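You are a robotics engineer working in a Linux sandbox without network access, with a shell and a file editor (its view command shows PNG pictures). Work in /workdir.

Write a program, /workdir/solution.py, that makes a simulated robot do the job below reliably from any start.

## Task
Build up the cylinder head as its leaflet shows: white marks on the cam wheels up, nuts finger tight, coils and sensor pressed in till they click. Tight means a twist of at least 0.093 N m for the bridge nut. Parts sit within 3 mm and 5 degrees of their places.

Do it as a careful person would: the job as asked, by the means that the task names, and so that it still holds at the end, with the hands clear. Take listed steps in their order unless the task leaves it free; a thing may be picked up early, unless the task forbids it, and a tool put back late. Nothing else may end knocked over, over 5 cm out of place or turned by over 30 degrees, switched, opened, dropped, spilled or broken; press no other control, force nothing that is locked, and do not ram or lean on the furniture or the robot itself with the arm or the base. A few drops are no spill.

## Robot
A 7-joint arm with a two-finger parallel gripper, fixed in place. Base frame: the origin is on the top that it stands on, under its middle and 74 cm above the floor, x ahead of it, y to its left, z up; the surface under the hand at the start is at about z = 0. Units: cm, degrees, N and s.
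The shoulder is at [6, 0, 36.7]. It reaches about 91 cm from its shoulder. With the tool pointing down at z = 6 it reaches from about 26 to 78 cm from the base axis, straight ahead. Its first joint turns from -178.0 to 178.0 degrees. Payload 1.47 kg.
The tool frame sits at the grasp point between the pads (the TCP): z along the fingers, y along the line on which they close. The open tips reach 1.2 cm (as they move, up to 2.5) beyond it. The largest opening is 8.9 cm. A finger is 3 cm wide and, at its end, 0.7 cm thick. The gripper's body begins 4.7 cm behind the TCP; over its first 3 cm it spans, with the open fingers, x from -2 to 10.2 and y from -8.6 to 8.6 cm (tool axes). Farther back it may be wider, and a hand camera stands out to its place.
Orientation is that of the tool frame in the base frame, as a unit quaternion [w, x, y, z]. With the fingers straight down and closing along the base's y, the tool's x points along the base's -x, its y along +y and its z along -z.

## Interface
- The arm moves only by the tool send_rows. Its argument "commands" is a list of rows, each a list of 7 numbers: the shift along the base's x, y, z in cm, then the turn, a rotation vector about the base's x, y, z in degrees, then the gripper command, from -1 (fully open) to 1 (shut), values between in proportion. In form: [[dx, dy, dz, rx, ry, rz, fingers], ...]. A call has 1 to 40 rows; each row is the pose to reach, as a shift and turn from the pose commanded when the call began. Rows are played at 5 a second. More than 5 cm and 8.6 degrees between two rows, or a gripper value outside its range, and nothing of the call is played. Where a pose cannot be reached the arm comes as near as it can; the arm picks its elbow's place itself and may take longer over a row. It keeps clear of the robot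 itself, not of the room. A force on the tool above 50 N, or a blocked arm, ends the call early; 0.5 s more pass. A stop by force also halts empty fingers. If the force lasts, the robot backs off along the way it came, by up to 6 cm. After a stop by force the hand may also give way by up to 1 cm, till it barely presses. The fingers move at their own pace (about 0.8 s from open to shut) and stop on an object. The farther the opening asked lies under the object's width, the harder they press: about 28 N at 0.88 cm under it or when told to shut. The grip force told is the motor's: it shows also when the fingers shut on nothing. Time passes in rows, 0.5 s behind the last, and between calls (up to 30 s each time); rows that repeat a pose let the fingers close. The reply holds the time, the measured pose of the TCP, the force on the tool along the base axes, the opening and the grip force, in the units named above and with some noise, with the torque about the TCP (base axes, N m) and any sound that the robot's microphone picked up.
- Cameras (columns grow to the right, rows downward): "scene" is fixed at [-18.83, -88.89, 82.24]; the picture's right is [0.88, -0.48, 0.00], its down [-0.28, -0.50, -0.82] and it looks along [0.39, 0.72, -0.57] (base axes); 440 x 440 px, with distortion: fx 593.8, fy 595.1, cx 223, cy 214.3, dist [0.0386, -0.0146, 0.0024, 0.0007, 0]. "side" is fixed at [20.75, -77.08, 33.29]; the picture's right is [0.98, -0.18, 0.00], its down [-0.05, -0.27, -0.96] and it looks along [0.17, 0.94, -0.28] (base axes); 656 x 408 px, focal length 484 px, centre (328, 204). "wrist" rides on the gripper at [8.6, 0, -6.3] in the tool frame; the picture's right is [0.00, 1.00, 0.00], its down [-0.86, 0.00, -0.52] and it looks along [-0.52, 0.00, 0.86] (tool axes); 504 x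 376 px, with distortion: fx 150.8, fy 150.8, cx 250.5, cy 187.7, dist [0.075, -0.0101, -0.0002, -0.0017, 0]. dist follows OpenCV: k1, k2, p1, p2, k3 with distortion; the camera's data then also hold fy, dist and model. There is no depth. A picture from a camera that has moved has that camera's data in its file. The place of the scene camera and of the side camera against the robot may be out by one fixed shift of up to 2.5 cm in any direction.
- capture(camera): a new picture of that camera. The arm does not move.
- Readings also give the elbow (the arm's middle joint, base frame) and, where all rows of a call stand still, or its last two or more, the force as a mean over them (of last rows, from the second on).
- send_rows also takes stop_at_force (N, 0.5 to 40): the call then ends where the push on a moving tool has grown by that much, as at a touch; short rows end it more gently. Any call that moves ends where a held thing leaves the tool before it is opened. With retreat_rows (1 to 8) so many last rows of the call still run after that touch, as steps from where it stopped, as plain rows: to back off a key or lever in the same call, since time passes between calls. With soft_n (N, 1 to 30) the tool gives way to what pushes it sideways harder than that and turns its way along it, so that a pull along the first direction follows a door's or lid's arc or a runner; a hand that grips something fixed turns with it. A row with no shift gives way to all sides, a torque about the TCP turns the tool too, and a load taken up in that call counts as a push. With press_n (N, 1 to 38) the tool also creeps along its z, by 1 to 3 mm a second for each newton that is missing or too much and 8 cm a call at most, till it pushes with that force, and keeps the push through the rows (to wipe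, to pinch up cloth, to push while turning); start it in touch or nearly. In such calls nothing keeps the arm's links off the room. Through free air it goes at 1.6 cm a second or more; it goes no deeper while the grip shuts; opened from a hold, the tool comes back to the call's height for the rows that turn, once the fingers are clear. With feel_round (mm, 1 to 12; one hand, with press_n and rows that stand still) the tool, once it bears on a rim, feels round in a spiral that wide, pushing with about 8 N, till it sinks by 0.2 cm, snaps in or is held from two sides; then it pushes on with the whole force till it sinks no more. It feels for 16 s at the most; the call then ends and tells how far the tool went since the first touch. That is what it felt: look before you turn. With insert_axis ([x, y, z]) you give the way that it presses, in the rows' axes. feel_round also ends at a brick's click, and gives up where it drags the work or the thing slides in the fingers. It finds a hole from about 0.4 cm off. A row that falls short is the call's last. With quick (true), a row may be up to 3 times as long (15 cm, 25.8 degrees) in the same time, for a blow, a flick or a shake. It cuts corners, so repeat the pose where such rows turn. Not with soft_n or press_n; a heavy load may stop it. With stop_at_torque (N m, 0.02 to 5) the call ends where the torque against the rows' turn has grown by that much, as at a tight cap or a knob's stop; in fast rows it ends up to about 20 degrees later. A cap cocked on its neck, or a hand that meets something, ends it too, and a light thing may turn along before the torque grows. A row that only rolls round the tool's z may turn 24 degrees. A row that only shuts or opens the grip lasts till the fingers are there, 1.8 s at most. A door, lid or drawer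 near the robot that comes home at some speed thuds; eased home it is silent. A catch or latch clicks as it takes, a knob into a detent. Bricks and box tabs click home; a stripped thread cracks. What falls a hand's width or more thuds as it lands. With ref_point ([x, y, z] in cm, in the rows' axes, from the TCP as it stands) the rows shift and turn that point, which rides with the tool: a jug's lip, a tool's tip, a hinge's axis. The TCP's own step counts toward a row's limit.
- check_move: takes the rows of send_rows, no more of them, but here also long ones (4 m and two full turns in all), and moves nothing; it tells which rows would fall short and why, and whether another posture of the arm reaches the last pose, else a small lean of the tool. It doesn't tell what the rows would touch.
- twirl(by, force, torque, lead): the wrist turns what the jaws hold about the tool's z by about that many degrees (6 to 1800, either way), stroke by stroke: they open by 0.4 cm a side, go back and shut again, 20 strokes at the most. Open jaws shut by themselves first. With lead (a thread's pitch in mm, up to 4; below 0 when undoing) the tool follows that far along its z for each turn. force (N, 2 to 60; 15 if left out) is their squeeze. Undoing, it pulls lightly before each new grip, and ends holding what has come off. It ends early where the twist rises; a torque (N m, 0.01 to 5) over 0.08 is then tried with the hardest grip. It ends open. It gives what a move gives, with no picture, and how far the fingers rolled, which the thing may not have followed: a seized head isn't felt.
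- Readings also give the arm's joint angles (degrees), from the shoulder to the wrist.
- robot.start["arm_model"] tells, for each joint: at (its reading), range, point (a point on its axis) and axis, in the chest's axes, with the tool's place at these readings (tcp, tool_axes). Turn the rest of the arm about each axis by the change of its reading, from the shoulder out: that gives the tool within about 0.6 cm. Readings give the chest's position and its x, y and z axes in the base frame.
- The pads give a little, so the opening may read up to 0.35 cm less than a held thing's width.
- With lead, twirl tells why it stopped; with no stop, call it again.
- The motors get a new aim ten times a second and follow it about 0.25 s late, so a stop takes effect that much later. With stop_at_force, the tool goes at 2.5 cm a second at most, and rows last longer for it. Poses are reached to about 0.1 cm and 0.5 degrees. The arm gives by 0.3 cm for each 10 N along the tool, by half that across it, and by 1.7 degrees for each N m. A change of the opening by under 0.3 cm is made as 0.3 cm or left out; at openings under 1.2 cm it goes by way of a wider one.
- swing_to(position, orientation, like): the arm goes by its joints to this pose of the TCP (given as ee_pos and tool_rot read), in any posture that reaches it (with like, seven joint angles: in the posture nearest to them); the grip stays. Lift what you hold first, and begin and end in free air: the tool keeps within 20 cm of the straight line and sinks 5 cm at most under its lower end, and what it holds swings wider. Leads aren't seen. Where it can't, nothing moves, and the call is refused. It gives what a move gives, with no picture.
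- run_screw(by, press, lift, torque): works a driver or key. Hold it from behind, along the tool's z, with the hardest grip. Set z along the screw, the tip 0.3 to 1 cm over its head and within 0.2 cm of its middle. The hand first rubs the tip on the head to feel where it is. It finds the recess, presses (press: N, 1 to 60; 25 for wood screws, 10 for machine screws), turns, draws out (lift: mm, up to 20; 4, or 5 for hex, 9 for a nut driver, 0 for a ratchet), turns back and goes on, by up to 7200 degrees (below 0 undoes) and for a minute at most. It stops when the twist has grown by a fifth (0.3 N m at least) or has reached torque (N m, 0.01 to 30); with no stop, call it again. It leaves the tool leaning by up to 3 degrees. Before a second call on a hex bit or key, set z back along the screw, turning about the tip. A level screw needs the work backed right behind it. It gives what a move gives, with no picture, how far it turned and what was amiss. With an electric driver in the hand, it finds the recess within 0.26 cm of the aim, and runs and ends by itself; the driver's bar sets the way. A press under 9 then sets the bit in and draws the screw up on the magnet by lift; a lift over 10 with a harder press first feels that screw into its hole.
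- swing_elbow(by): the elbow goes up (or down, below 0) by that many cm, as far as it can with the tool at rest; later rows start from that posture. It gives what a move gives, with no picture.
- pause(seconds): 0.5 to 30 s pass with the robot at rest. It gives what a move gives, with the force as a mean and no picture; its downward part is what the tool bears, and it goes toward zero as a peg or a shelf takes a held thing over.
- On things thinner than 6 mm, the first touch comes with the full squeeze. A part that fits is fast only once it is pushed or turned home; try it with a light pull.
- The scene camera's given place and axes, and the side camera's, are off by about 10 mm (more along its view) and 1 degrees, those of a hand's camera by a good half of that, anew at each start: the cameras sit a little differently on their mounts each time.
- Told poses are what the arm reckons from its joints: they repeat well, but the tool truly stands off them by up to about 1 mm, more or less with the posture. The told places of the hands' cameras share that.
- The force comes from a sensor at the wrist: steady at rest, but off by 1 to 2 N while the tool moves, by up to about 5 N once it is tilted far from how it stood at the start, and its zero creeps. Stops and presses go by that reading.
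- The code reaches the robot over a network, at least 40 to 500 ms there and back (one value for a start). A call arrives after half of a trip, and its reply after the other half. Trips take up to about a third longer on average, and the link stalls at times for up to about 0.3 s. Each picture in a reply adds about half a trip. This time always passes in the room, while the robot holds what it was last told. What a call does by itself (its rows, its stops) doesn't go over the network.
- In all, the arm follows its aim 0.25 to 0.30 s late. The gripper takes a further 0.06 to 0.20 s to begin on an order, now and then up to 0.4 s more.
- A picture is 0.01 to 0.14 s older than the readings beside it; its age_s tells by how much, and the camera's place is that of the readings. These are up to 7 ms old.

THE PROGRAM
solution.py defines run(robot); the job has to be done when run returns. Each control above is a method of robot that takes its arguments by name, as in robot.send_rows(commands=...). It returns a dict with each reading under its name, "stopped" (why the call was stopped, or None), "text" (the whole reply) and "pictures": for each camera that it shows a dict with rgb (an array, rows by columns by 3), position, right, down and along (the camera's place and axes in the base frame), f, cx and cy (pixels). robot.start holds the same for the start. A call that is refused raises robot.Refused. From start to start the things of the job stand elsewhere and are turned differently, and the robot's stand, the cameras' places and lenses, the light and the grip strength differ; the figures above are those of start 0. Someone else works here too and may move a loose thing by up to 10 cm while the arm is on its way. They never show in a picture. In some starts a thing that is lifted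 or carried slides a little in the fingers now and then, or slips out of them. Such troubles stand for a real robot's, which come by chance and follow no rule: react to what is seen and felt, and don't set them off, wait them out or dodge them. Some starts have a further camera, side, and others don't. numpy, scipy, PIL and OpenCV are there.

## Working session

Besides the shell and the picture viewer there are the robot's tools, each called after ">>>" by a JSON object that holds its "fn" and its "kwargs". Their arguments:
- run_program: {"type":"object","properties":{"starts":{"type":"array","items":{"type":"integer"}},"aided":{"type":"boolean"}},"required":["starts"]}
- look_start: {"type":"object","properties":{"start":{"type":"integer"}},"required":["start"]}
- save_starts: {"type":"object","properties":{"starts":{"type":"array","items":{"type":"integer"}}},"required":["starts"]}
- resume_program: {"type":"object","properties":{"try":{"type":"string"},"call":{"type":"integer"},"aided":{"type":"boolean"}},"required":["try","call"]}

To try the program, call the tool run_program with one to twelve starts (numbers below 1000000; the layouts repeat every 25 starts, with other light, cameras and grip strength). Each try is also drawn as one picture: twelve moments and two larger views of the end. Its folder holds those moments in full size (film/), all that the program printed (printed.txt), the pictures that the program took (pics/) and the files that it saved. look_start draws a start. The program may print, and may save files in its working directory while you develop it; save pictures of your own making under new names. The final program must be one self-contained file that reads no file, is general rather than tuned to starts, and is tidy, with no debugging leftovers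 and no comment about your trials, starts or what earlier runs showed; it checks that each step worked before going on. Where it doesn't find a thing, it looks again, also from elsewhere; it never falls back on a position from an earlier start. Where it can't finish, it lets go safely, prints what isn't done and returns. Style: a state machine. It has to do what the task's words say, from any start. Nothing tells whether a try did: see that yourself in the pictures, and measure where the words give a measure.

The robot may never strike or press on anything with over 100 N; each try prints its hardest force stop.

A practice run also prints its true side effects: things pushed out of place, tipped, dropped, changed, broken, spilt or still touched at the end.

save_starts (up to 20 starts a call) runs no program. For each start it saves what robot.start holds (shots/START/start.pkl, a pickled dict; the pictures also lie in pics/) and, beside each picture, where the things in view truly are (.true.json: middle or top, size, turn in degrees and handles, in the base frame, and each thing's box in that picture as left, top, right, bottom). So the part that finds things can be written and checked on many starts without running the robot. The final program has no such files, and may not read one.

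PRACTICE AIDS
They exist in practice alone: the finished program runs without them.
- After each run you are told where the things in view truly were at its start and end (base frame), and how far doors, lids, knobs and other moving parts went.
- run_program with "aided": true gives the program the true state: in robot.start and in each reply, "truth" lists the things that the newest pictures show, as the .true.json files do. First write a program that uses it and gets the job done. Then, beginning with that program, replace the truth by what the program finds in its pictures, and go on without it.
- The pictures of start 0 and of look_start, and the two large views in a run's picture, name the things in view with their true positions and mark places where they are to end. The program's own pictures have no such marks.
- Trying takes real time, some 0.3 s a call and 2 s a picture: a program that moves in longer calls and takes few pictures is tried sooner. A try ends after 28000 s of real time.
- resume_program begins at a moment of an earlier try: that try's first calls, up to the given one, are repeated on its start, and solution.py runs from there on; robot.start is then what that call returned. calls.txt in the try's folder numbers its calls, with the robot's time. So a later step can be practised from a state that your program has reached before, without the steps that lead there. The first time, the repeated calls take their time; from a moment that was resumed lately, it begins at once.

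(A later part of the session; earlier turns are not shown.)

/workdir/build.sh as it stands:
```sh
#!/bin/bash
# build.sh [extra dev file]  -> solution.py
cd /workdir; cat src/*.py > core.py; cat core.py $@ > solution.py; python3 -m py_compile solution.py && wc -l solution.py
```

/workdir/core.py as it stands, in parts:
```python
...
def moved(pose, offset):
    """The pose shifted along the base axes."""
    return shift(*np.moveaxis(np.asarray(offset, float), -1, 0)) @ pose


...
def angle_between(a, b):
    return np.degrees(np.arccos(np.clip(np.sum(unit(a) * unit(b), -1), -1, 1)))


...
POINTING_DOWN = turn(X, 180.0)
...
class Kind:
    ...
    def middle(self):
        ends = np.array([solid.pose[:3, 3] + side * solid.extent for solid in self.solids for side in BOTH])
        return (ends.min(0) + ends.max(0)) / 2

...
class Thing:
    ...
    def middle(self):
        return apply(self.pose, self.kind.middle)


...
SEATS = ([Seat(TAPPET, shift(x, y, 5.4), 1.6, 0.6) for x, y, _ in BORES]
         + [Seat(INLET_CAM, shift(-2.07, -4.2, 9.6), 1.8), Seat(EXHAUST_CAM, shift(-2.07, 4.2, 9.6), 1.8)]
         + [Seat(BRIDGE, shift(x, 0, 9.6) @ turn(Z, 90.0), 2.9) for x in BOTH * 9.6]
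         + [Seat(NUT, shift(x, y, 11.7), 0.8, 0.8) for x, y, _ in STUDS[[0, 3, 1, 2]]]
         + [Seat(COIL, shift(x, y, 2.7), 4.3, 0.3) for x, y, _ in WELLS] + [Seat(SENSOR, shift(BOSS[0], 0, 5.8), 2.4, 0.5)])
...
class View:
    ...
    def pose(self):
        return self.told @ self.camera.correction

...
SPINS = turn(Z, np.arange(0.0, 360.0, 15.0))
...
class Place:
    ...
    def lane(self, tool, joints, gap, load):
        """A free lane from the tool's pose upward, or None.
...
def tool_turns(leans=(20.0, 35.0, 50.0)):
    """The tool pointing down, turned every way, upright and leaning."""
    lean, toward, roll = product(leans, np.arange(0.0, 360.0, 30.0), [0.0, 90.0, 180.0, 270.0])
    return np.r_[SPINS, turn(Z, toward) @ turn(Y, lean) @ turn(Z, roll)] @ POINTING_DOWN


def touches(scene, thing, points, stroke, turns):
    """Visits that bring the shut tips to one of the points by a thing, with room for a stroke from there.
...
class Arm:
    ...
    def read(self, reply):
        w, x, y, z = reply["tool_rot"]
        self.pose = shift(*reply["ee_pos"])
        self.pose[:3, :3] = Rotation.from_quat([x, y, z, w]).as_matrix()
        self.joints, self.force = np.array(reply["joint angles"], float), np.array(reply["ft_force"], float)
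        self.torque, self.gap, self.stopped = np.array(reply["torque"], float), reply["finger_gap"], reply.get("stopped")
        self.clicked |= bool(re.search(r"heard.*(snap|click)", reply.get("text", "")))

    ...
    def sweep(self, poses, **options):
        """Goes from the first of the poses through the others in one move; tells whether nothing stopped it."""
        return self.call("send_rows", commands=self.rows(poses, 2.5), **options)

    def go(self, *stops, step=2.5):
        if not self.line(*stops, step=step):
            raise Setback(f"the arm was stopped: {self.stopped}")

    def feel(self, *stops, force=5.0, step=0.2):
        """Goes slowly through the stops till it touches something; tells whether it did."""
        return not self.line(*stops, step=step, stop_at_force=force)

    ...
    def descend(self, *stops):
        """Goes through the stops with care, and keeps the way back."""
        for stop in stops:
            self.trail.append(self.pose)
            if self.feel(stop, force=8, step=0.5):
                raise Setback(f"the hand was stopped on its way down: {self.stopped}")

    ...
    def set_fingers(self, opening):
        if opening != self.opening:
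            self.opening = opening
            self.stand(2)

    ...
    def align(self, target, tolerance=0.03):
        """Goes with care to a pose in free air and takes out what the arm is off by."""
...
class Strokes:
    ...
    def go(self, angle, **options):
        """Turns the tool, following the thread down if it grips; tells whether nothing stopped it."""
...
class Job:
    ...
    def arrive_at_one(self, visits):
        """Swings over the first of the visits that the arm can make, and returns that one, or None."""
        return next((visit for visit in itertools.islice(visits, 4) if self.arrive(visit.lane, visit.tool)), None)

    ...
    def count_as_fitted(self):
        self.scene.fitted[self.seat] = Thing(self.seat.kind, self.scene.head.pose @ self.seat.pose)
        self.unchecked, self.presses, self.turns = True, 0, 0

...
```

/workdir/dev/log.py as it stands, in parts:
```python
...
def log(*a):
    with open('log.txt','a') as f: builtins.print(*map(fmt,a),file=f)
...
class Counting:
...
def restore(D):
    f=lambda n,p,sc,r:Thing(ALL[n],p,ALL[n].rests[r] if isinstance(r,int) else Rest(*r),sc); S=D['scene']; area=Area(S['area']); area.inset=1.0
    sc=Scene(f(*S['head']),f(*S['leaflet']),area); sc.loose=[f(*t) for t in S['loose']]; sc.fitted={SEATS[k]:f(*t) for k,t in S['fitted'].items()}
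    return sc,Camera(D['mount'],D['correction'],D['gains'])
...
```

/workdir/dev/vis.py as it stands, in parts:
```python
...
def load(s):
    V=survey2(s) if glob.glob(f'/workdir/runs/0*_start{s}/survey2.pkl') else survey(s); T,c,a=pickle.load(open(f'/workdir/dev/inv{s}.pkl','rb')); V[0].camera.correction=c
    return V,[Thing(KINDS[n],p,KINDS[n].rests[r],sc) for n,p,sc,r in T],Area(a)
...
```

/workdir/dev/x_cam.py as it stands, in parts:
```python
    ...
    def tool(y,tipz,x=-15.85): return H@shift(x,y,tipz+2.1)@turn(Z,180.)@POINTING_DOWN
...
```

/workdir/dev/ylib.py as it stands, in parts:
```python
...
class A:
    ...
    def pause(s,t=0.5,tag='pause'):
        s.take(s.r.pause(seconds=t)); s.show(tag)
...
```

View /workdir/v/q1.png

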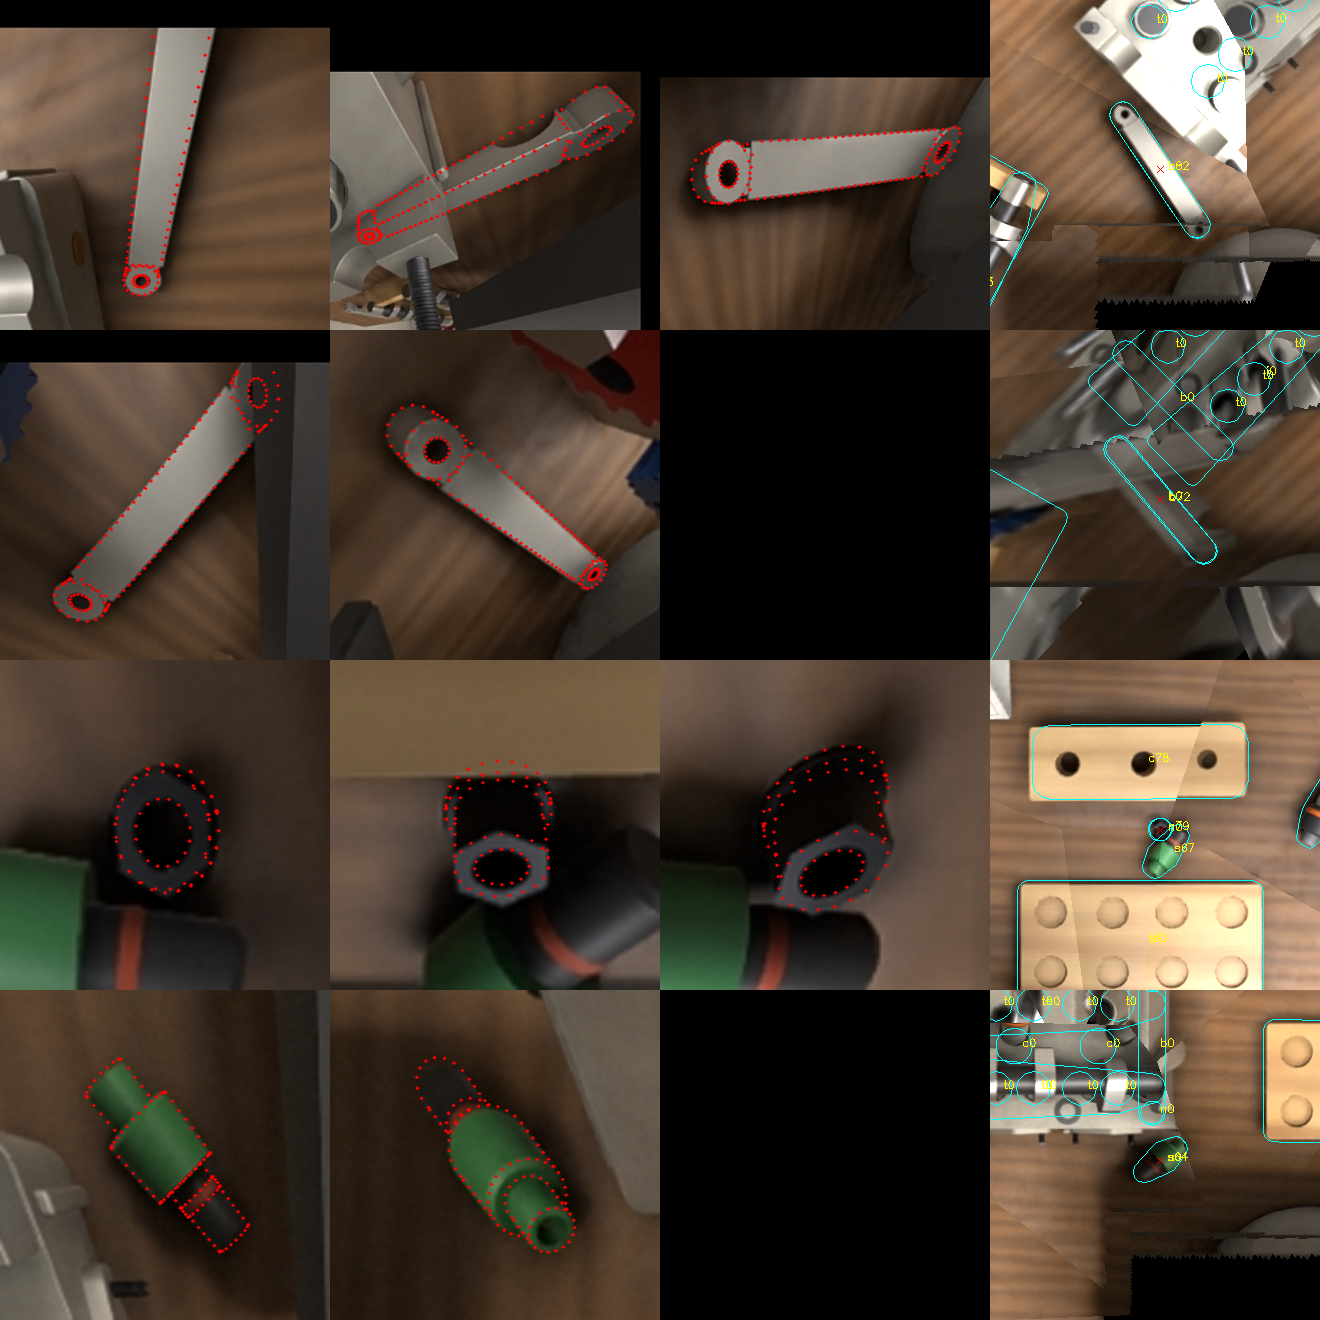

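```bash
cd /workdir/runs; grep -n -B12 -A12 'stopped send_rows' 036_start69/log.txt | cut -c1-260 | tail -50; echo; grep -n -B6 -A6 'stopped send_rows' 036_start72/log.txt | cut -c1-260| tail -30; sed -n 1732,1756p 036_start69/calls.txt | cut -c1-220; cat ../dev/s1.py
```

```text
442-  stroke 870.00 90.00 -0.02 [-0.30 0.30 -0.40] 1.29 0 15.01 [17.40 -12.00]
443-  stroke 990.00 90.00 -0.02 [-0.40 0.40 -0.70] 1.29 0 14.95 [18.00 -12.30]
444-  stroke 1110.00 90.00 -0.02 [-0.30 0.30 -0.50] 1.29 0 14.92 [17.20 -11.90]
445-  stroke 1230.00 90.00 -0.02 [-0.30 0.50 -0.50] 1.29 0 14.87 [16.80 -11.70]
446-  stroke 1350.00 90.00 -0.02 [-0.30 0.50 -0.50] 1.29 0 14.84 [17.90 -12.40]
447-  stroke 1470.00 90.00 -0.01 [-0.10 0.50 -0.60] 1.29 0 14.80 [17.00 -11.50]
448-  stroke 1590.00 90.00 -0.02 [-0.10 0.40 -0.30] 1.29 0 14.78 [17.80 -12.40]
449-  stroke 1710.00 90.00 -0.01 [-2.90 -0.10 0.70] 1.29 0 14.76 [17.10 -11.60]
450-  stroke 1830.00 90.00 -0.02 [-0.30 0.30 -0.40] 1.29 0 14.67 [16.90 -12.00]
451-  stroke 1950.00 90.00 -0.01 [2.60 -1.80 0.20] 1.29 0 14.67 [17.90 -12.30]
452-  stroke 2070.00 90.00 -0.02 [-0.50 0.40 -0.50] 1.29 0 14.59 [17.50 -12.10]
453:    stopped send_rows 1567 stopped in row 10: the torque grew by the amount asked; the commanded pose is now the measured one [20.6 20.6 14.63] 1.29
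454-  stroke 2129.24 29.24 0.01 [0.50 0.40 -0.50] 1.33 16 14.63 [7.50 -66.3]
455-  stroke 2131.74 31.74 -0.01 [0.20 0.80 -0.50] 1.33 15 14.63 [7.30 -63.6]
456-  stroke 2134.24 34.24 0.01 [-0.10 0.20 -0.50] 1.33 14 14.63 [7.70 -61.4]
457-  stroke 2136.74 36.74 0.11 [-0.60 -0.10 1.00] 1.33 13 14.63 [8.00 -59.3]
458-  stroke 2139.24 39.24 0.18 [0.10 -0.10 -0.30] 1.33 12 14.63 [8.40 -57.1]
459-CHECK #1581 t2569 cpu67 m208
460-  head 0.57 [0.01 -0.00 -0.10] T[-0.05 -0.06 0.05]t0
461-  check 1 0.57 [-0.07 -0.01 0.00] 0.00 T[0.04 0.08 0.03]t0
462-  head 0.40 [-0.08 0.08 0.01] T[-0.05 -0.06 0.05]t0
463-  check 2 0.63 [0.04 0.06 0.13] 0.00 T[0.04 0.08 0.03]t0
464-READ_MARKS #1601 t2598 cpu67 m208
465-  mark in -0.16 0.80 tilt0
--
491-  hand ref 1704 0.78 3.00 
492-CARRY #1707 t2751 cpu73 m208
493-  hand now 1709 0.83 3.00 
494-    refused swing_to it found no way there; nothing moved
495-INSERT #1715 t2763 cpu75 m208
496-  hand now 1717 0.75 3.00 
497-  hand now 1721 0.77 3.00 
498-  head 0.44 [-0.08 -0.10 -0.25] T[-0.05 -0.06 0.05]t0
499-  lowered True 0.40 [0.10 0.20 0.20] 3.00
500-PRESS #1732 t2791 cpu75 m208
501-  top -0.59 [0.00 0.40 0.20]
502-    ['heard: snap'] send_rows 1751
503:    stopped send_rows 1751 stopped in row 7: the force on the tool passed its limit at 114 N (the readings are from after the stop); the commanded pose is now the measured one [27.1 34.4 18.96] 0.97
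504-  push [0.09 0.07 0.01] [-0.90 -1.50 4.00] True (array([ 0.05,  0.07, -0.07]), array([ 0.2,  0.9, 26.5]))
505-CHECK #1753 t2834 cpu75 m208
506-  head 0.51 [-0.05 -0.08 -0.25] T[-0.05 -0.06 0.05]t0
507-  check 1 0.64 [-0.03 0.09 0.24] 0.00 
508-READ_MARKS #1755 t2835 cpu75 m208
509-  mark in -0.25 0.82 tilt0
510-  mark ex 1.64 0.81 tilt1
511-TURN_CAM #1765 t2850 cpu75 m208
512-  mark ex 1.74 0.74 tilt2
513-  wheel 6.28 [-0.10 0.20 -0.10] 0.00
514-READ_MARKS #1782 t2872 cpu76 m208
515-  mark in -0.07 0.80 tilt0

368-  head 0.68 [-0.15 0.01 0.02] T[-0.09 -0.04 0.05]t0
369-  check 1 0.58 [-0.05 0.01 -0.00] 0.00 T[-0.12 -0.05 0.03]t0
--
431-  stroke 1800.00 -0.00 -0.02 [0.40 0.10 0.30] 1.29 0 14.68 [171.6 -23.6]
432-  stroke 1860.00 -0.00 -0.02 [-0.10 -0.10 0.30] 1.29 0 14.65 [171.7 -23.7]
433-  stroke 1920.00 -0.00 -0.02 [0.00 -0.20 0.40] 1.29 0 14.63 [171.7 -23.8]
434-  stroke 1980.00 -0.00 -0.03 [-0.20 0.10 0.40] 1.29 0 14.63 [171.6 -23.3]
435-  stroke 2040.00 -0.00 -0.01 [1.50 -1.30 0.30] 1.29 0 14.63 [171.6 -23.1]
436-  stroke 2100.00 -0.00 -0.01 [-0.70 -3.40 1.00] 1.29 0 14.62 [171.8 -23.1]
437:    stopped send_rows 1461 stopped in row 6: the torque grew by the amount asked; the commanded pose is now the measured one [22.8 1.46 14.58] 1.32
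438-  stroke 2133.65 -26.35 0.00 [-0.80 0.30 0.20] 1.32 16 14.58 [170.3 -48.4]
439-  stroke 2136.15 -23.85 0.16 [-1.80 4.30 0.30] 1.32 15 14.58 [170.7 -46.7]
440-CHECK #1469 t2406 cpu65 m229
441-  head 0.59 [-0.06 0.09 -0.14] T[-0.09 -0.04 0.05]t0
442-  check 1 0.54 [0.03 0.08 0.09] 0.00 T[0.02 0.10 0.03]t0
443-  head 0.51 [0.01 0.07 -0.03] T[-0.09 -0.04 0.05]t0
--
495-  hand now 1665 0.52 3.00 
496-  head 0.70 [0.02 0.09 -0.15] T[-0.09 -0.04 0.05]t0
497-  lowered True 0.15 [-0.90 0.50 1.50] 3.00
498-PRESS #1676 t2733 cpu73 m229
499-  top -0.44 [-0.80 0.30 0.80]
500-    ['heard: snap'] send_rows 1692
501:    stopped send_rows 1692 stopped in row 7: the force on the tool passed its limit at 61 N (the readings are from after the stop); the commanded pose is now the measured one [31.1 -0.36 18.89] 0.00
502-  push [-0.08 -0.03 -0.12] [-1.60 0.30 2.20] True (array([ 0.11, -0.04, -0.04]), array([-2. , -0.4, 24.9]))
503-CHECK #1694 t2769 cpu73 m229
504-  head 0.60 [-0.08 0.04 -0.13] T[-0.09 -0.04 0.05]t0
505-  check 1 0.67 [-0.03 0.01 0.34] 0.00 
506-  head 0.51 [-0.04 0.04 0.04] T[-0.09 -0.04 0.05]t0
507-  check 2 0.58 [0.05 0.07 0.29] 0.00 
1732 2790.9 s send_rows
1733 2792.6 s send_rows
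1734 2794.7 s swing_to
1735 2796.3 s swing_to
1736 2796.5 s check_move
1737 2797.4 s send_rows
1738 2800.8 s send_rows
1739 2806.2 s send_rows
1740 2808.3 s send_rows
1741 2810.4 s send_rows
1742 2812.5 s send_rows
1743 2814.5 s send_rows
1744 2816.6 s send_rows
1745 2818.7 s send_rows
1746 2820.8 s send_rows
1747 2822.8 s send_rows
1748 2824.9 s send_rows
1749 2827.0 s send_rows
1750 2829.1 s send_rows
1751 2831.5 s send_rows
1752 2833.2 s send_rows
1753 2834.1 s send_rows
1754 2835.2 s pause
1755 2835.3 s capture
1756 2837.6 s send_rows
import glob,re
for d in sorted(glob.glob('0[23]*_start*')):
    try: L=open(d+'/log.txt').read().split('\n')
    except: continue
    out=[]
    for i,l in enumerate(L):
        if l.startswith('  plan 1'): seat=l.split()[1]
        if l.startswith('  push ['):
            m=re.search(r'array\(\[([^\]]*)\]\), array\(\[([^\]]*)\]',l); f=m.group(2).split(',')[-1].strip() if m else '?'
            st=re.search(r'limit at (\d+)',L[i-1]); z=l.split(']')[0].split()[-1]; fa=l.split(']')[1].split()[-1]
            out.append(f'{seat}:{f}>{fa} z{z}'+(f' !!{st.group(1)}' if st else '')+('' if 'True' in l else ' NO'))
    if out: print(d,' | '.join(out))
```

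```bash
cd /workdir; cat dev/x_drag.py | head -60; ls runs/036_start69 | head -30; ls runs/036_start69/state1[67]*
```

```text
def run(robot):
    s=int(os.getcwd().split('start')[-1]); f={76:'033_start76/state654',77:'033_start77/state775',63:'032_start63/state1007',67:'032_start67/state905'}[s]
    robot=Counting(robot); job=Job(robot); arm=job.arm; D=pickle.load(open(f'/workdir/runs/{f}.pkl','rb')); job.scene,arm.camera=restore(D); sc=job.scene
    thing=min(sc.parts(BRIDGE),key=lambda t:length(t.middle-6*X)); touch=drag(sc,thing)
    def where():
        arm.look(); T=[t for t in robot.truth if t['name']=='bearing bridge']
        if not T: return ''
        t=min(T,key=lambda t:length(np.array(t['centre'])-thing.middle)); return fmt(np.array(t['centre']))+f" {t['yaw']} t{t['tilt']}"
    arm.go(moved(arm.pose,max(35-arm.pose[2,3],0)*Z)); arm.set_fingers(0.0); job.arrive(touch.lane,touch.tool); job.setbacks=1
    tool=job.approach(thing,touch.lane,touch.tool); arm.descend(tool); log('before',where(),arm.force)
    arm.feel(moved(tool,-1.0*Z),force=3,step=0.1); log('touch',(arm.pose-tool)[:3,3],arm.force,where())
    arm.stand(6,press_n=4,insert_axis=[0,0,-1]); log('pressed',(arm.pose-tool)[:3,3],arm.force,where())
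    for k in range(7):
        arm.line(moved(arm.pose,0.6*unit(touch.offset)),step=0.3,press_n=4,insert_axis=[0,0,-1]); log('drag',(arm.pose-tool)[:3,3],arm.force,arm.stopped,where())
    arm.go(moved(arm.pose,1*Z))
calls.txt
check1186.pkl
check1394.pkl
check1601.pkl
check524.pkl
check775.pkl
check982.pkl
exam2039.pkl
exam716.pkl
film
film.png
hand1067.pkl
hand1072.pkl
hand1076.pkl
hand108.pkl
hand1080.pkl
hand113.pkl
hand118.pkl
hand122.pkl
hand1273.pkl
hand1278.pkl
hand1284.pkl
hand1288.pkl
hand1451.pkl
hand1456.pkl
hand1461.pkl
hand1465.pkl
hand153.pkl
hand158.pkl
hand162.pkl
runs/036_start69/state1638.pkl
runs/036_start69/state1684.pkl
runs/036_start69/state178.pkl
runs/036_start69/state1791.pkl
```

```bash
cd /workdir/runs; python3 ../dev/s1.py | cut -c1-200; for d in 036_start69 036_start72 036_start70 036_start71; do echo $d; grep -E '^  (lowered|top|push \[|felt)|snap' $d/log.txt | tail -14 | cut -c1-170; done
```

```text
032_start61 16:21.3>21.3 z-0.13 | 17:19.8>19.80 z-0.16 | 18:16.3>16.30 z-0.17
032_start62 16:34.1>34.1 z-0.12 | 17:18.6>18.60 z-0.10 | 18:23.3>23.3 z-0.12
032_start63 16:27.2>27.2 z-0.13 | 17:16.9>16.90 z-0.14 | 18:23.2>23.2 z-0.15
032_start64 16:19.7>19.70 z-0.13 | 17:27.3>27.3 z-0.16 | 18:29.4>29.4 z-0.11
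032_start65 16:22.>22.0 z-0.14 | 17:26.2>26.2 z-0.15 | 18:23.8>23.8 z-0.14
032_start66 16:23.5>23.5 z-0.12 | 17:16.9>16.90 z-0.11 | 18:20.3>20.3 z-0.12
032_start67 16:21.7>21.7 z-0.15 | 17:25.6>25.6 z-0.14 | 18:15.4>15.40 z-0.16
033_start76 16:23.9>23.9 z-0.17 | 17:22.3>22.3 z-0.10 | 18:20.4>20.4 z-0.10
033_start78 16:20.5>20.5 z-0.12 | 17:27.1>27.1 z-0.12 | 18:27.9>27.9 z-0.16
033_start79 16:22.9>22.9 z-0.13 | 17:22.3>22.3 z-0.12 | 18:15.2>15.20 z-0.12
033_start81 16:26.2>26.2 z-0.14 | 17:25.5>25.5 z-0.14 | 18:18.1>18.10 z-0.12
033_start82 16:21.1>21.1 z-0.13 | 17:28.4>28.4 z-0.13 | 18:30.1>30.1 z-0.18
033_start83 16:23.>23.0 z-0.13 | 17:24.>24.0 z-0.14 | 18:23.3>23.3 z-0.15
033_start84 16:19.5>19.50 z-0.10 | 17:17.4>17.40 z-0.14 | 18:29.7>29.7 z-0.15
033_start85 16:25.7>25.7 z-0.13 | 17:28.6>28.6 z-0.15 | 18:29.1>29.1 z-0.14
036_start109 16:20.1>20.1 z-0.12 | 17:26.4>26.4 z-0.14
036_start113 16:25.1>25.1 z-0.13 | 17:25.1>25.1 z-0.11 | 18:24.2>24.2 z-0.14
036_start117 16:23.>23.0 z-0.08 | 17:26.8>26.8 z-0.12 | 18:18.8>18.80 z-0.11
036_start68 16:16.6>16.60 z-0.12 | 17:22.3>22.3 z-0.13 | 18:27.5>27.5 z-0.12
036_start69 16:26.5>4.00 z0.01 !!114 | 17:20.8>20.8 z-0.13 | 18:26.1>26.1 z-0.12
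036_start70 16:18.8>18.80 z-0.12 | 17:14.3>14.30 z-0.12 | 18:23.>23.0 z-0.14
036_start71 16:30.8>30.8 z-0.15 | 17:27.5>27.5 z-0.13 | 18:19.5>19.50 z-0.12
036_start72 16:32.2>32.2 z-0.12 | 17:24.9>2.20 z-0.12 !!61 | 18:21.1>21.1 z-0.17
036_start73 16:20.8>20.8 z-0.13
036_start74 16:19.5>19.50 z-0.15 | 17:18.2>18.20 z-0.14 | 18:26.5>26.5 z-0.12
036_start69
  lowered True 0.11 [0.20 0.80 -0.40] 1.29
  lowered True 0.09 [-0.20 0.30 0.00] 1.33
  lowered True 0.40 [0.10 0.20 0.20] 3.00
  top -0.59 [0.00 0.40 0.20]
    ['heard: snap'] send_rows 1751
  push [0.09 0.07 0.01] [-0.90 -1.50 4.00] True (array([ 0.05,  0.07, -0.07]), array([ 0.2,  0.9, 26.5]))
  lowered True 0.13 [0.70 -2.20 1.40] 3.00
  top -0.49 [0.10 0.20 0.20]
    ['heard: snap'] send_rows 1891
  push [-0.01 -0.05 -0.13] [-2.30 -1.90 20.8] True (array([ 0.03,  0.11, -0.03]), array([-2.3, -1.9, 20.8]))
  lowered True -0.34 [0.40 -0.50 7.10] 2.61
  top -0.85 [0.20 -0.10 0.10]
    ['heard: snap'] send_rows 2098
  push [0.03 0.04 -0.12] [-2.90 -3.10 26.1] True (array([ 0.06,  0.05, -0.03]), array([-2.9, -3.1, 26.1]))
036_start72
  lowered True 0.14 [0.30 0.40 0.70] 1.32
  lowered True 0.02 [-0.10 0.80 0.90] 1.29
  lowered True 0.11 [-0.90 0.70 0.90] 3.00
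  top -0.46 [-0.80 0.60 0.90]
    ['heard: snap'] send_rows 1617
  push [-0.10 0.02 -0.12] [-4.50 1.80 32.2] True (array([ 0.08,  0.01, -0.04]), array([-4.5,  1.8, 32.2]))
  lowered True 0.15 [-0.90 0.50 1.50] 3.00
  top -0.44 [-0.80 0.30 0.80]
    ['heard: snap'] send_rows 1692
  push [-0.08 -0.03 -0.12] [-1.60 0.30 2.20] True (array([ 0.11, -0.04, -0.04]), array([-2. , -0.4, 24.9]))
  lowered True -0.27 [-0.10 1.20 2.90] 2.61
  top -0.81 [-1.00 0.80 1.20]
    ['heard: snap'] send_rows 1877
  push [0.02 0.01 -0.17] [-4.90 0.70 21.1] True (array([ 0.09, -0.05, -0.07]), array([-4.9,  0.7, 21.1]))
036_start70
  lowered True 0.11 [-0.10 -1.20 -0.60] 1.33
  lowered True -0.04 [-0.10 -0.20 -0.50] 1.48
  lowered True -0.16 [-2.10 -2.00 -0.80] 2.96
  top -0.47 [0.30 0.10 0.50]
    ['heard: snap'] send_rows 1911
  push [0.04 -0.02 -0.12] [1.40 -1.70 18.80] True (array([ 0.05,  0.08, -0.03]), array([ 1.4, -1.7, 18.8]))
  lowered True 0.15 [0.10 0.20 1.00] 2.96
  top -0.48 [0.70 0.00 -0.40]
    ['heard: snap'] send_rows 2122
  push [-0.01 0.02 -0.12] [-0.10 -1.50 14.30] True (array([ 0.04,  0.06, -0.02]), array([-0.1, -1.5, 14.3]))
  lowered True -0.26 [-0.20 0.10 0.40] 2.61
  top -0.82 [0.60 -0.40 0.10]
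    ['heard: snap'] send_rows 2204
  push [-0.01 0.01 -0.14] [-2.90 0.60 23.0] True (array([ 0.1 ,  0.03, -0.08]), array([-2.9,  0.6, 23. ]))
036_start71
  lowered True 0.08 [1.00 0.80 -1.40] 1.33
  lowered True 0.11 [0.80 0.40 -0.30] 1.47
  lowered True 0.15 [-1.40 0.40 0.00] 3.01
  top -0.45 [0.20 0.70 0.40]
    ['heard: snap'] send_rows 2313
  push [-0.06 -0.08 -0.15] [-1.50 -5.20 30.8] True (array([ 0.05,  0.06, -0.04]), array([-1.5, -5.2, 30.8]))
  lowered True 0.20 [-0.30 0.80 -0.30] 3.01
  top -0.48 [0.50 0.90 0.10]
    ['heard: snap'] send_rows 2433
  push [-0.03 -0.07 -0.13] [-2.20 -1.80 27.5] True (array([ 0.05,  0.01, -0.05]), array([-2.2, -1.8, 27.5]))
  lowered True -0.29 [1.00 0.40 2.00] 2.55
  top -0.84 [0.20 0.50 -0.30]
    ['heard: snap'] send_rows 2547
  push [0.03 0.03 -0.12] [-0.60 0.10 19.50] True (array([ 0.11,  0.02, -0.05]), array([-0.6,  0.1, 19.5]))
```

```bash
cd /workdir; cat src/20_robot.py | sed -n 1,136p | grep -n -A12 'def tip_reach'; cat > dev/x_snap.py <<'EOF'
def run(robot):
    robot=Counting(robot); D=pickle.load(open('/workdir/runs/036_start69/state1684.pkl','rb'))
    robot.start=dict(robot.r.pause(seconds=.5)); robot.start['pictures']=robot.r.capture(camera='wrist')['pictures']
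    job=Job(robot); arm=job.arm; job.scene,arm.camera=restore(D); sc=job.scene; job.seat=SEATS[16]; job.count_as_fitted(); thing=sc.fitted[job.seat]
    arm.opening=arm.gap
    top = thing.middle + (thing.kind.middle[2] + 0.3 + 0.4) * Z
    arm.set_fingers(0.0)
    touch = job.arrive_at_one(touches(sc, thing, top[None], -0.6 * Z, tool_turns()))
    log('lean',angle_between(touch.tool[:3,2],-Z),touch.tool[:3,3],top)
    arm.descend(*touch.lane.stops[-2::-1], moved(touch.tool, 1.5 * Z))
    def ramp(**opt):
        start=arm.pose; arm.clicked=False; out=[]
        for _ in range(22):
            off=(arm.pose-start)[:3,3]
            if arm.clicked or arm.force[2]>47 or off[2]<-2: break
            ok=arm.sweep(moved(arm.pose,np.outer(np.linspace(0,1,8),-off*[1,1,0]-0.16*Z)),**opt)
            out.append(f'{arm.force[2]:.1f}/{arm.pose[2,3]-start[2,3]:.2f}'+('' if ok else '!'))
            if not ok: log('   ',arm.stopped[:120],arm.gap)
        log('ramp',arm.clicked,start[2,3],' '.join(out),arm.gap)
    def grip():
        arm.go(moved(touch.tool,1.0*Z)); arm.set_fingers(5.0); arm.go(moved(touch.tool,-3.6*Z),step=1); arm.align(moved(touch.tool,-4.6*Z)); arm.set_fingers(0.0); log('grip',arm.gap,robot.last['grip_force'])
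    def unplug():
        start=arm.pose; out=[]
        for _ in range(14):
            arm.sweep(moved(arm.pose,np.outer(np.linspace(0,1,4),0.25*Z-(arm.pose-start)[:3,3]*[1,1,0]))); out.append(f'{arm.force[2]:.1f}/{arm.pose[2,3]-start[2,3]:.2f}')
            if arm.pose[2,3]-start[2,3]>0.7: break
        log('pull',' '.join(out)); arm.feel(moved(start,-0.5*Z),force=4,step=0.1); log('back',arm.pose[2,3]-start[2,3],arm.force)
    for k in range(4):
        arm.feel(moved(touch.tool, -1.5 * Z), force=3, step=0.1); ramp(**({} if k==0 else dict(stop_at_force=8)))
        grip(); unplug(); ramp(stop_at_force=8); unplug(); arm.set_fingers(5.0); arm.go(moved(touch.tool,1.5*Z)); arm.set_fingers(0.0); arm.align(moved(touch.tool,0.5*Z))
EOF
./build.sh dev/log.py dev/x_snap.py
```

```text
38:def tip_reach(gap):
39-    """How far the finger tips stand beyond the TCP at this opening."""
40-    return float(np.interp(gap, [0, 0.9, 1.8, 3.1, 4.5, 5.6, 6.7, 7.8, 8.9],
41-                           [2.45, 2.5, 2.53, 2.48, 2.38, 2.2, 1.96, 1.65, 1.23]))
42-
43-
44-@lru_cache(maxsize=None)
45-def finger_solids(gap):
46-    tip, face = tip_reach(gap), gap / 2
47-    elbow_y, elbow_z = np.interp(gap, [0, 2.2, 8.9], [4.5, 5.3, 7.8]), np.interp(gap, [0, 2.2, 8.9], [-4.9, -5.3, -7.5])
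48-    link = np.array([0, elbow_y - face - 1.2, elbow_z - tip + 4.8])
49-    one = [box((-1.55, 1.55), (face, face + 0.7), (tip - 4.3, tip)),
50-           box((-1.0, 1.0), (face + 0.3, face + 1.3), (tip - 4.3, tip - 1.3)),
2913 solution.py
```

>>> {"fn": "resume_program", "kwargs": {"try": "036_start69", "call": 1731}}

```text
start 69: the program ran to its end; ended at 3203 s after 224 calls; force stops 0; side effects: none; picture: runs/037_start69/film.png
truly, at the start (base frame, cm): cylinder head middle [27.2, 28.5, 6.3], turned -90.0 degrees; bucket tappet middle [35.0, 4.0, 1.3], turned 133.0 degrees; bucket tappet middle [42.5, -21.0, 1.3], turned 72.0 degrees; bucket tappet middle [7.1, -17.6, 1.3], turned 101.0 degrees; bucket tappet middle [42.0, 20.0, 1.3], turned -110.0 degrees; bucket tappet middle [35.2, -1.5, 1.3], turned -36.0 degrees; bucket tappet middle [22.9, -17.3, 1.3], turned -44.0 degrees; bucket tappet middle [54.3, 3.9, 1.3], turned -28.0 degrees; bucket tappet middle [30.0, -18.9, 1.3], turned 21.0 degrees; inlet camshaft middle [13.1, 71.2, 2.3], turned 11.0 degrees; exhaust camshaft middle [46.1, 66.3, 4.0], turned -100.0 degrees; bearing bridge middle [12.7, 48.2, 1.1], turned -87.0 degrees; bearing bridge middle [15.2, 57.2, 1.1], turned 59.0 degrees; bridge nut middle [43.3, 13.4, 0.7], turned 115.0 degrees; bridge nut middle [48.5, -3.0, 0.7], turned -81.0 degrees; bridge nut middle [34.6, -12.4, 0.7], turned -142.0 degrees
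truly, at the end (base frame, cm): cylinder head middle [27.1, 28.5, 6.3], turned -90.0 degrees; bucket tappet middle [23.0, 27.9, 6.7], turned 102.0 degrees; bucket tappet middle [22.9, 36.3, 6.7], turned -136.0 degrees; bucket tappet middle [31.3, 24.1, 6.7], turned -77.0 degrees; bucket tappet middle [31.3, 36.4, 6.7], turned -55.0 degrees; bucket tappet middle [31.3, 27.9, 6.7], turned 108.0 degrees; bucket tappet middle [22.9, 24.1, 6.7], turned 152.0 degrees; bucket tappet middle [22.9, 32.5, 6.7], turned 1.0 degrees; bucket tappet middle [31.3, 32.5, 6.7], turned 178.0 degrees; inlet camshaft middle [22.9, 32.1, 9.6], turned -90.0 degrees; exhaust camshaft middle [31.3, 32.3, 9.6], turned -90.0 degrees; bearing bridge middle [27.0, 39.7, 10.7], turned -90.0 degrees; bearing bridge middle [27.2, 20.7, 10.7], turned 90.0 degrees; bridge nut middle [33.8, 20.7, 12.4], turned 52.0 degrees; bridge nut middle [20.5, 39.7, 12.4], turned 81.0 degrees; bridge nut middle [20.6, 20.7, 12.4], turned 141.0 degrees
```

```bash
cd /workdir; cat runs/037_start69/log.txt | cut -c1-260
```

```text
lean 20.00 [27.0 34.3 19.54] [27.1 34.5 17.00]
ramp False 18.05 -0.4/-0.17 -0.4/-0.38 -0.4/-0.47 -0.4/-0.69 0.0/-0.80 -0.5/-1.04 -0.5/-1.13 -0.5/-1.34 -0.3/-1.45 -0.3/-1.66 -0.4/-1.74 -0.4/-1.94 -0.2/-2.06 0.00
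grip 0.00 22.50
pull -0.4/0.30 -0.5/0.56 -0.4/0.76
back -0.48 [-0.10 0.30 -0.40]
ramp False 14.43 -0.4/-0.10 -0.4/-0.29 -0.4/-0.50 -0.4/-0.63 -0.4/-0.75 -0.3/-0.94 -0.2/-1.14 -0.5/-1.25 -0.5/-1.37 -0.5/-1.57 -0.4/-1.79 -0.4/-1.90 -0.5/-1.99 -0.3/-2.20 0.00
pull -0.5/0.23 -0.5/0.49 -0.4/0.70 -0.9/1.01
back -0.53 [0.00 0.20 -0.40]
ramp False 18.09 -0.4/-0.22 -0.6/-0.35 -0.2/-0.57 -0.3/-0.65 -0.1/-0.86 -0.2/-0.95 -0.3/-1.20 -0.3/-1.30 -0.5/-1.51 -0.3/-1.62 -0.2/-1.83 -0.4/-1.94 -0.3/-2.16 0.00
grip 0.00 22.80
pull -0.4/0.24 -0.4/0.54 -0.4/0.76
back -0.47 [0.00 0.30 -0.30]
ramp False 14.45 -0.4/-0.21 -0.3/-0.31 -0.4/-0.51 -0.5/-0.61 -0.9/-0.88 -0.4/-0.96 -0.4/-1.17 -0.6/-1.27 -0.6/-1.38 -0.3/-1.64 -0.5/-1.74 -0.6/-1.93 -0.5/-2.03 0.00
pull -0.4/0.22 -0.4/0.44 -0.3/0.61 -0.5/0.95
back -0.49 [0.10 0.10 -0.40]
ramp False 17.97 -0.3/-0.12 -0.3/-0.31 -0.4/-0.43 -0.3/-0.63 -0.2/-0.73 -0.4/-0.92 -0.4/-1.03 -0.4/-1.25 -0.5/-1.35 -0.3/-1.56 -0.3/-1.67 -0.4/-1.88 -0.3/-2.08 0.00
grip 0.00 22.40
pull -0.5/0.21 -0.5/0.44 -0.5/0.74
back -0.51 [0.10 0.20 -0.20]
ramp False 14.48 -0.4/-0.07 -0.5/-0.29 -0.3/-0.51 -0.3/-0.58 -0.5/-0.78 -0.5/-0.89 -0.2/-1.11 -0.3/-1.31 -0.3/-1.38 -0.4/-1.61 -0.3/-1.70 -0.3/-1.91 -0.3/-2.01 0.00
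pull -0.4/0.20 -0.2/0.42 -0.3/0.74
back -0.54 [0.10 -0.10 -0.40]
ramp False 17.97 -0.3/-0.11 -0.3/-0.29 -0.3/-0.42 -0.2/-0.63 -0.3/-0.74 -0.3/-0.94 -0.3/-1.06 -0.4/-1.27 -0.3/-1.38 -0.3/-1.58 -0.3/-1.66 -0.3/-1.88 -0.3/-2.06 0.00
grip 0.00 22.70
pull -0.4/0.19 -0.4/0.43 -0.4/0.75
back -0.55 [0.10 0.20 -0.20]
ramp False 14.42 -0.4/-0.10 -0.4/-0.28 -0.3/-0.39 -0.5/-0.59 -0.4/-0.69 -0.3/-0.91 -0.4/-1.13 -0.3/-1.21 -0.2/-1.44 -0.1/-1.55 -0.3/-1.75 -0.3/-1.86 -0.2/-2.05 0.00
pull -0.4/0.27 -0.3/0.50 -0.4/0.72
back -0.42 [0.40 0.30 -0.20]
```

View /workdir/runs/037_start69/film.png

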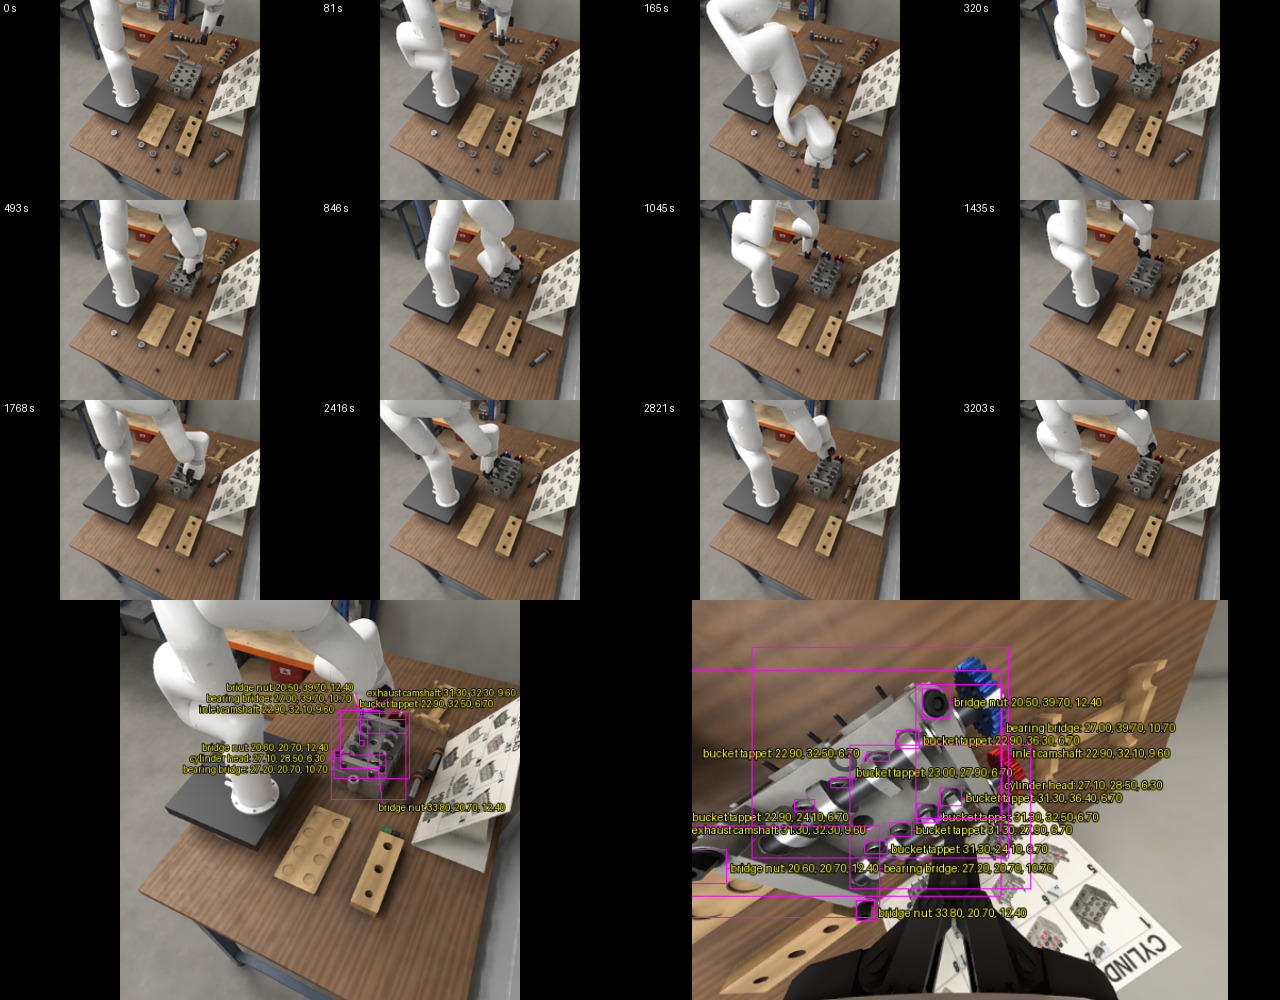

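```bash
cd /workdir; sed -n 1724,1745p runs/037_start69/calls.txt; head -3 runs/037_start69/calls.txt; grep -n -A22 'CHOOSE #1684' runs/036_start69/log.txt | cut -c1-200
```

```text
1724 2785.3 s send_rows
1725 2786.5 s pause
1726 2787.3 s send_rows
1727 2788.5 s pause
1728 2790.2 s send_rows
1729 2792.1 s send_rows
1730 2793.6 s send_rows
1731 2795.8 s send_rows
1732 2797.0 s pause
1733 2797.1 s capture
1734 2798.9 s send_rows
1735 2801.4 s swing_to
1736 2801.6 s check_move
1737 2802.7 s send_rows
1738 2806.1 s send_rows
1739 2813.0 s send_rows
1740 2815.1 s send_rows
1741 2817.2 s send_rows
1742 2819.2 s send_rows
1743 2821.3 s send_rows
1744 2823.4 s send_rows
1745 2825.4 s send_rows
1 1.0 s send_rows
2 6.1 s swing_to
3 7.2 s pause
485:CHOOSE #1684 t2718 cpu72 m208
486-  plan 16 coil [6.88 46.1 1.34]  2.79 w 3.00 lean 42 45
487-PICK #1684 t2718 cpu72 m208
488-  confirm 0.60 0.74 [7.24 46.5 1.34] [0.36 0.44 0.00] 
489-  confirm 0.64 0.74 [7.28 46.5 1.34] [0.04 -0.02 0.00] 
490-  shut 3.00 3.00 [-0.07 0.04 -0.00] [-0.20 0.00 -0.40]
491-  hand ref 1704 0.78 3.00 
492-CARRY #1707 t2751 cpu73 m208
493-  hand now 1709 0.83 3.00 
494-    refused swing_to it found no way there; nothing moved
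495-INSERT #1715 t2763 cpu75 m208
496-  hand now 1717 0.75 3.00 
497-  hand now 1721 0.77 3.00 
498-  head 0.44 [-0.08 -0.10 -0.25] T[-0.05 -0.06 0.05]t0
499-  lowered True 0.40 [0.10 0.20 0.20] 3.00
500-PRESS #1732 t2791 cpu75 m208
501-  top -0.59 [0.00 0.40 0.20]
502-    ['heard: snap'] send_rows 1751
503-    stopped send_rows 1751 stopped in row 7: the force on the tool passed its limit at 114 N (the readings are from after the stop); the commanded pose is now the measured one [27.1 34.4 18.96] 0.
504-  push [0.09 0.07 0.01] [-0.90 -1.50 4.00] True (array([ 0.05,  0.07, -0.07]), array([ 0.2,  0.9, 26.5]))
505-CHECK #1753 t2834 cpu75 m208
506-  head 0.51 [-0.05 -0.08 -0.25] T[-0.05 -0.06 0.05]t0
507-  check 1 0.64 [-0.03 0.09 0.24] 0.00 
```

```bash
cd /workdir; python3 - <<'EOF'
p='dev/x_snap.py'; s=open(p).read()
s=s.replace("    arm.opening=arm.gap\n","    arm.opening=arm.gap; log(arm.gap,arm.pose); job.scene.loose=[]; import PIL.Image; PIL.Image.fromarray(robot.start['pictures']['wrist']['rgb']).save('first.png'); arm.go(moved(arm.pose,9*Z),step=1)\n")
s=s.replace("""    touch = job.arrive_at_one(touches(sc, thing, top[None], -0.6 * Z, tool_turns()))""","""    touch = job.arrive_at_one(touches(sc, thing, top[None], -0.6 * Z, SPINS@POINTING_DOWN))""")
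s=s.replace("for k in range(4):","for k in range(2):")
open(p,'w').write(s)
EOF
./build.sh dev/log.py dev/x_snap.py
```

```text
2913 solution.py
```

>>> {"fn": "resume_program", "kwargs": {"try": "036_start69", "call": 1731}}

```text
start 69: the program ran to its end; ended at 3006 s after 115 calls; force stops 0; side effects: none; picture: runs/038_start69/film.png
truly, at the start (base frame, cm): cylinder head middle [27.2, 28.5, 6.3], turned -90.0 degrees; bucket tappet middle [35.0, 4.0, 1.3], turned 133.0 degrees; bucket tappet middle [42.5, -21.0, 1.3], turned 72.0 degrees; bucket tappet middle [7.1, -17.6, 1.3], turned 101.0 degrees; bucket tappet middle [42.0, 20.0, 1.3], turned -110.0 degrees; bucket tappet middle [35.2, -1.5, 1.3], turned -36.0 degrees; bucket tappet middle [22.9, -17.3, 1.3], turned -44.0 degrees; bucket tappet middle [54.3, 3.9, 1.3], turned -28.0 degrees; bucket tappet middle [30.0, -18.9, 1.3], turned 21.0 degrees; inlet camshaft middle [13.1, 71.2, 2.3], turned 11.0 degrees; exhaust camshaft middle [46.1, 66.3, 4.0], turned -100.0 degrees; bearing bridge middle [12.7, 48.2, 1.1], turned -87.0 degrees; bearing bridge middle [15.2, 57.2, 1.1], turned 59.0 degrees; bridge nut middle [43.3, 13.4, 0.7], turned 115.0 degrees; bridge nut middle [48.5, -3.0, 0.7], turned -81.0 degrees; bridge nut middle [34.6, -12.4, 0.7], turned -142.0 degrees
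truly, at the end (base frame, cm): cylinder head middle [27.1, 28.5, 6.3], turned -90.0 degrees; bucket tappet middle [23.0, 27.9, 6.7], turned 102.0 degrees; bucket tappet middle [31.3, 24.1, 6.7], turned -77.0 degrees; bucket tappet middle [31.3, 36.4, 6.7], turned -55.0 degrees; bucket tappet middle [31.3, 27.9, 6.7], turned 108.0 degrees; bucket tappet middle [22.9, 32.5, 6.7], turned 1.0 degrees; bucket tappet middle [31.3, 32.5, 6.7], turned 178.0 degrees; inlet camshaft middle [22.9, 32.1, 9.6], turned -90.0 degrees; exhaust camshaft middle [31.3, 32.3, 9.6], turned -90.0 degrees; bearing bridge middle [27.0, 39.7, 10.7], turned -90.0 degrees; bearing bridge middle [27.2, 20.7, 10.7], turned 90.0 degrees; bridge nut middle [33.8, 20.8, 12.4], turned 52.0 degrees; bridge nut middle [20.5, 39.7, 12.4], turned 81.0 degrees; bridge nut middle [20.6, 20.7, 12.4], turned 141.0 degrees; bridge nut middle [33.7, 39.8, 12.4], turned -54.0 degrees; ignition coil middle [45.9, 39.4, 1.3], turned -7.0 degrees
```

```bash
cd /workdir; cat runs/038_start69/log.txt | cut -c1-260
```

```text
4.72 [0.50 0.71 0.49 25.9 0.50 -0.70 0.50 33.3 0.70 -0.00 -0.71 21.8 0.00 0.00 0.00 1.00]
lean 0.00 [27.1 34.5 19.45] [27.1 34.5 17.00]
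ramp False 17.96 -0.2/-0.08 -0.2/-0.30 -0.2/-0.41 -0.3/-0.65 -0.3/-0.73 -0.2/-0.95 -0.1/-1.03 -0.2/-1.26 -0.1/-1.35 -0.4/-1.57 -0.3/-1.68 -0.2/-1.87 -0.3/-2.08 0.00
grip 0.00 22.50
pull -0.4/0.23 -0.2/0.46 -0.4/0.68 -0.4/0.98
back -0.52 [-0.30 0.30 -0.20]
ramp False 14.35 -0.2/-0.20 -0.2/-0.29 -0.1/-0.52 -0.1/-0.61 -0.3/-0.81 -0.3/-0.93 -0.2/-1.12 -0.3/-1.23 -0.2/-1.43 -0.2/-1.54 -0.3/-1.75 -0.2/-1.87 -0.2/-2.08 0.00
pull -0.1/0.21 -0.2/0.55 -0.4/0.73
back -0.50 [0.10 0.30 -0.30]
ramp False 17.95 -0.1/-0.14 -0.1/-0.38 -0.2/-0.57 0.0/-0.66 -0.1/-0.89 -0.2/-0.96 -0.1/-1.18 -0.1/-1.31 -0.2/-1.52 -0.2/-1.59 -0.4/-1.84 -0.3/-1.90 -0.2/-2.13 0.00
grip 0.00 22.50
pull -0.2/0.22 -0.2/0.53 -0.1/0.74
back -0.45 [0.20 0.30 -0.20]
ramp False 14.39 -0.2/-0.23 -0.1/-0.34 -0.2/-0.53 0.0/-0.62 -0.2/-0.82 -0.1/-1.04 0.0/-1.13 -0.2/-1.36 -0.1/-1.46 -0.3/-1.67 -0.3/-1.76 -0.2/-1.97 -0.2/-2.06 0.00
pull -0.2/0.20 -0.2/0.44 -0.3/0.67 -0.1/0.96
back -0.53 [0.20 0.20 -0.10]
```

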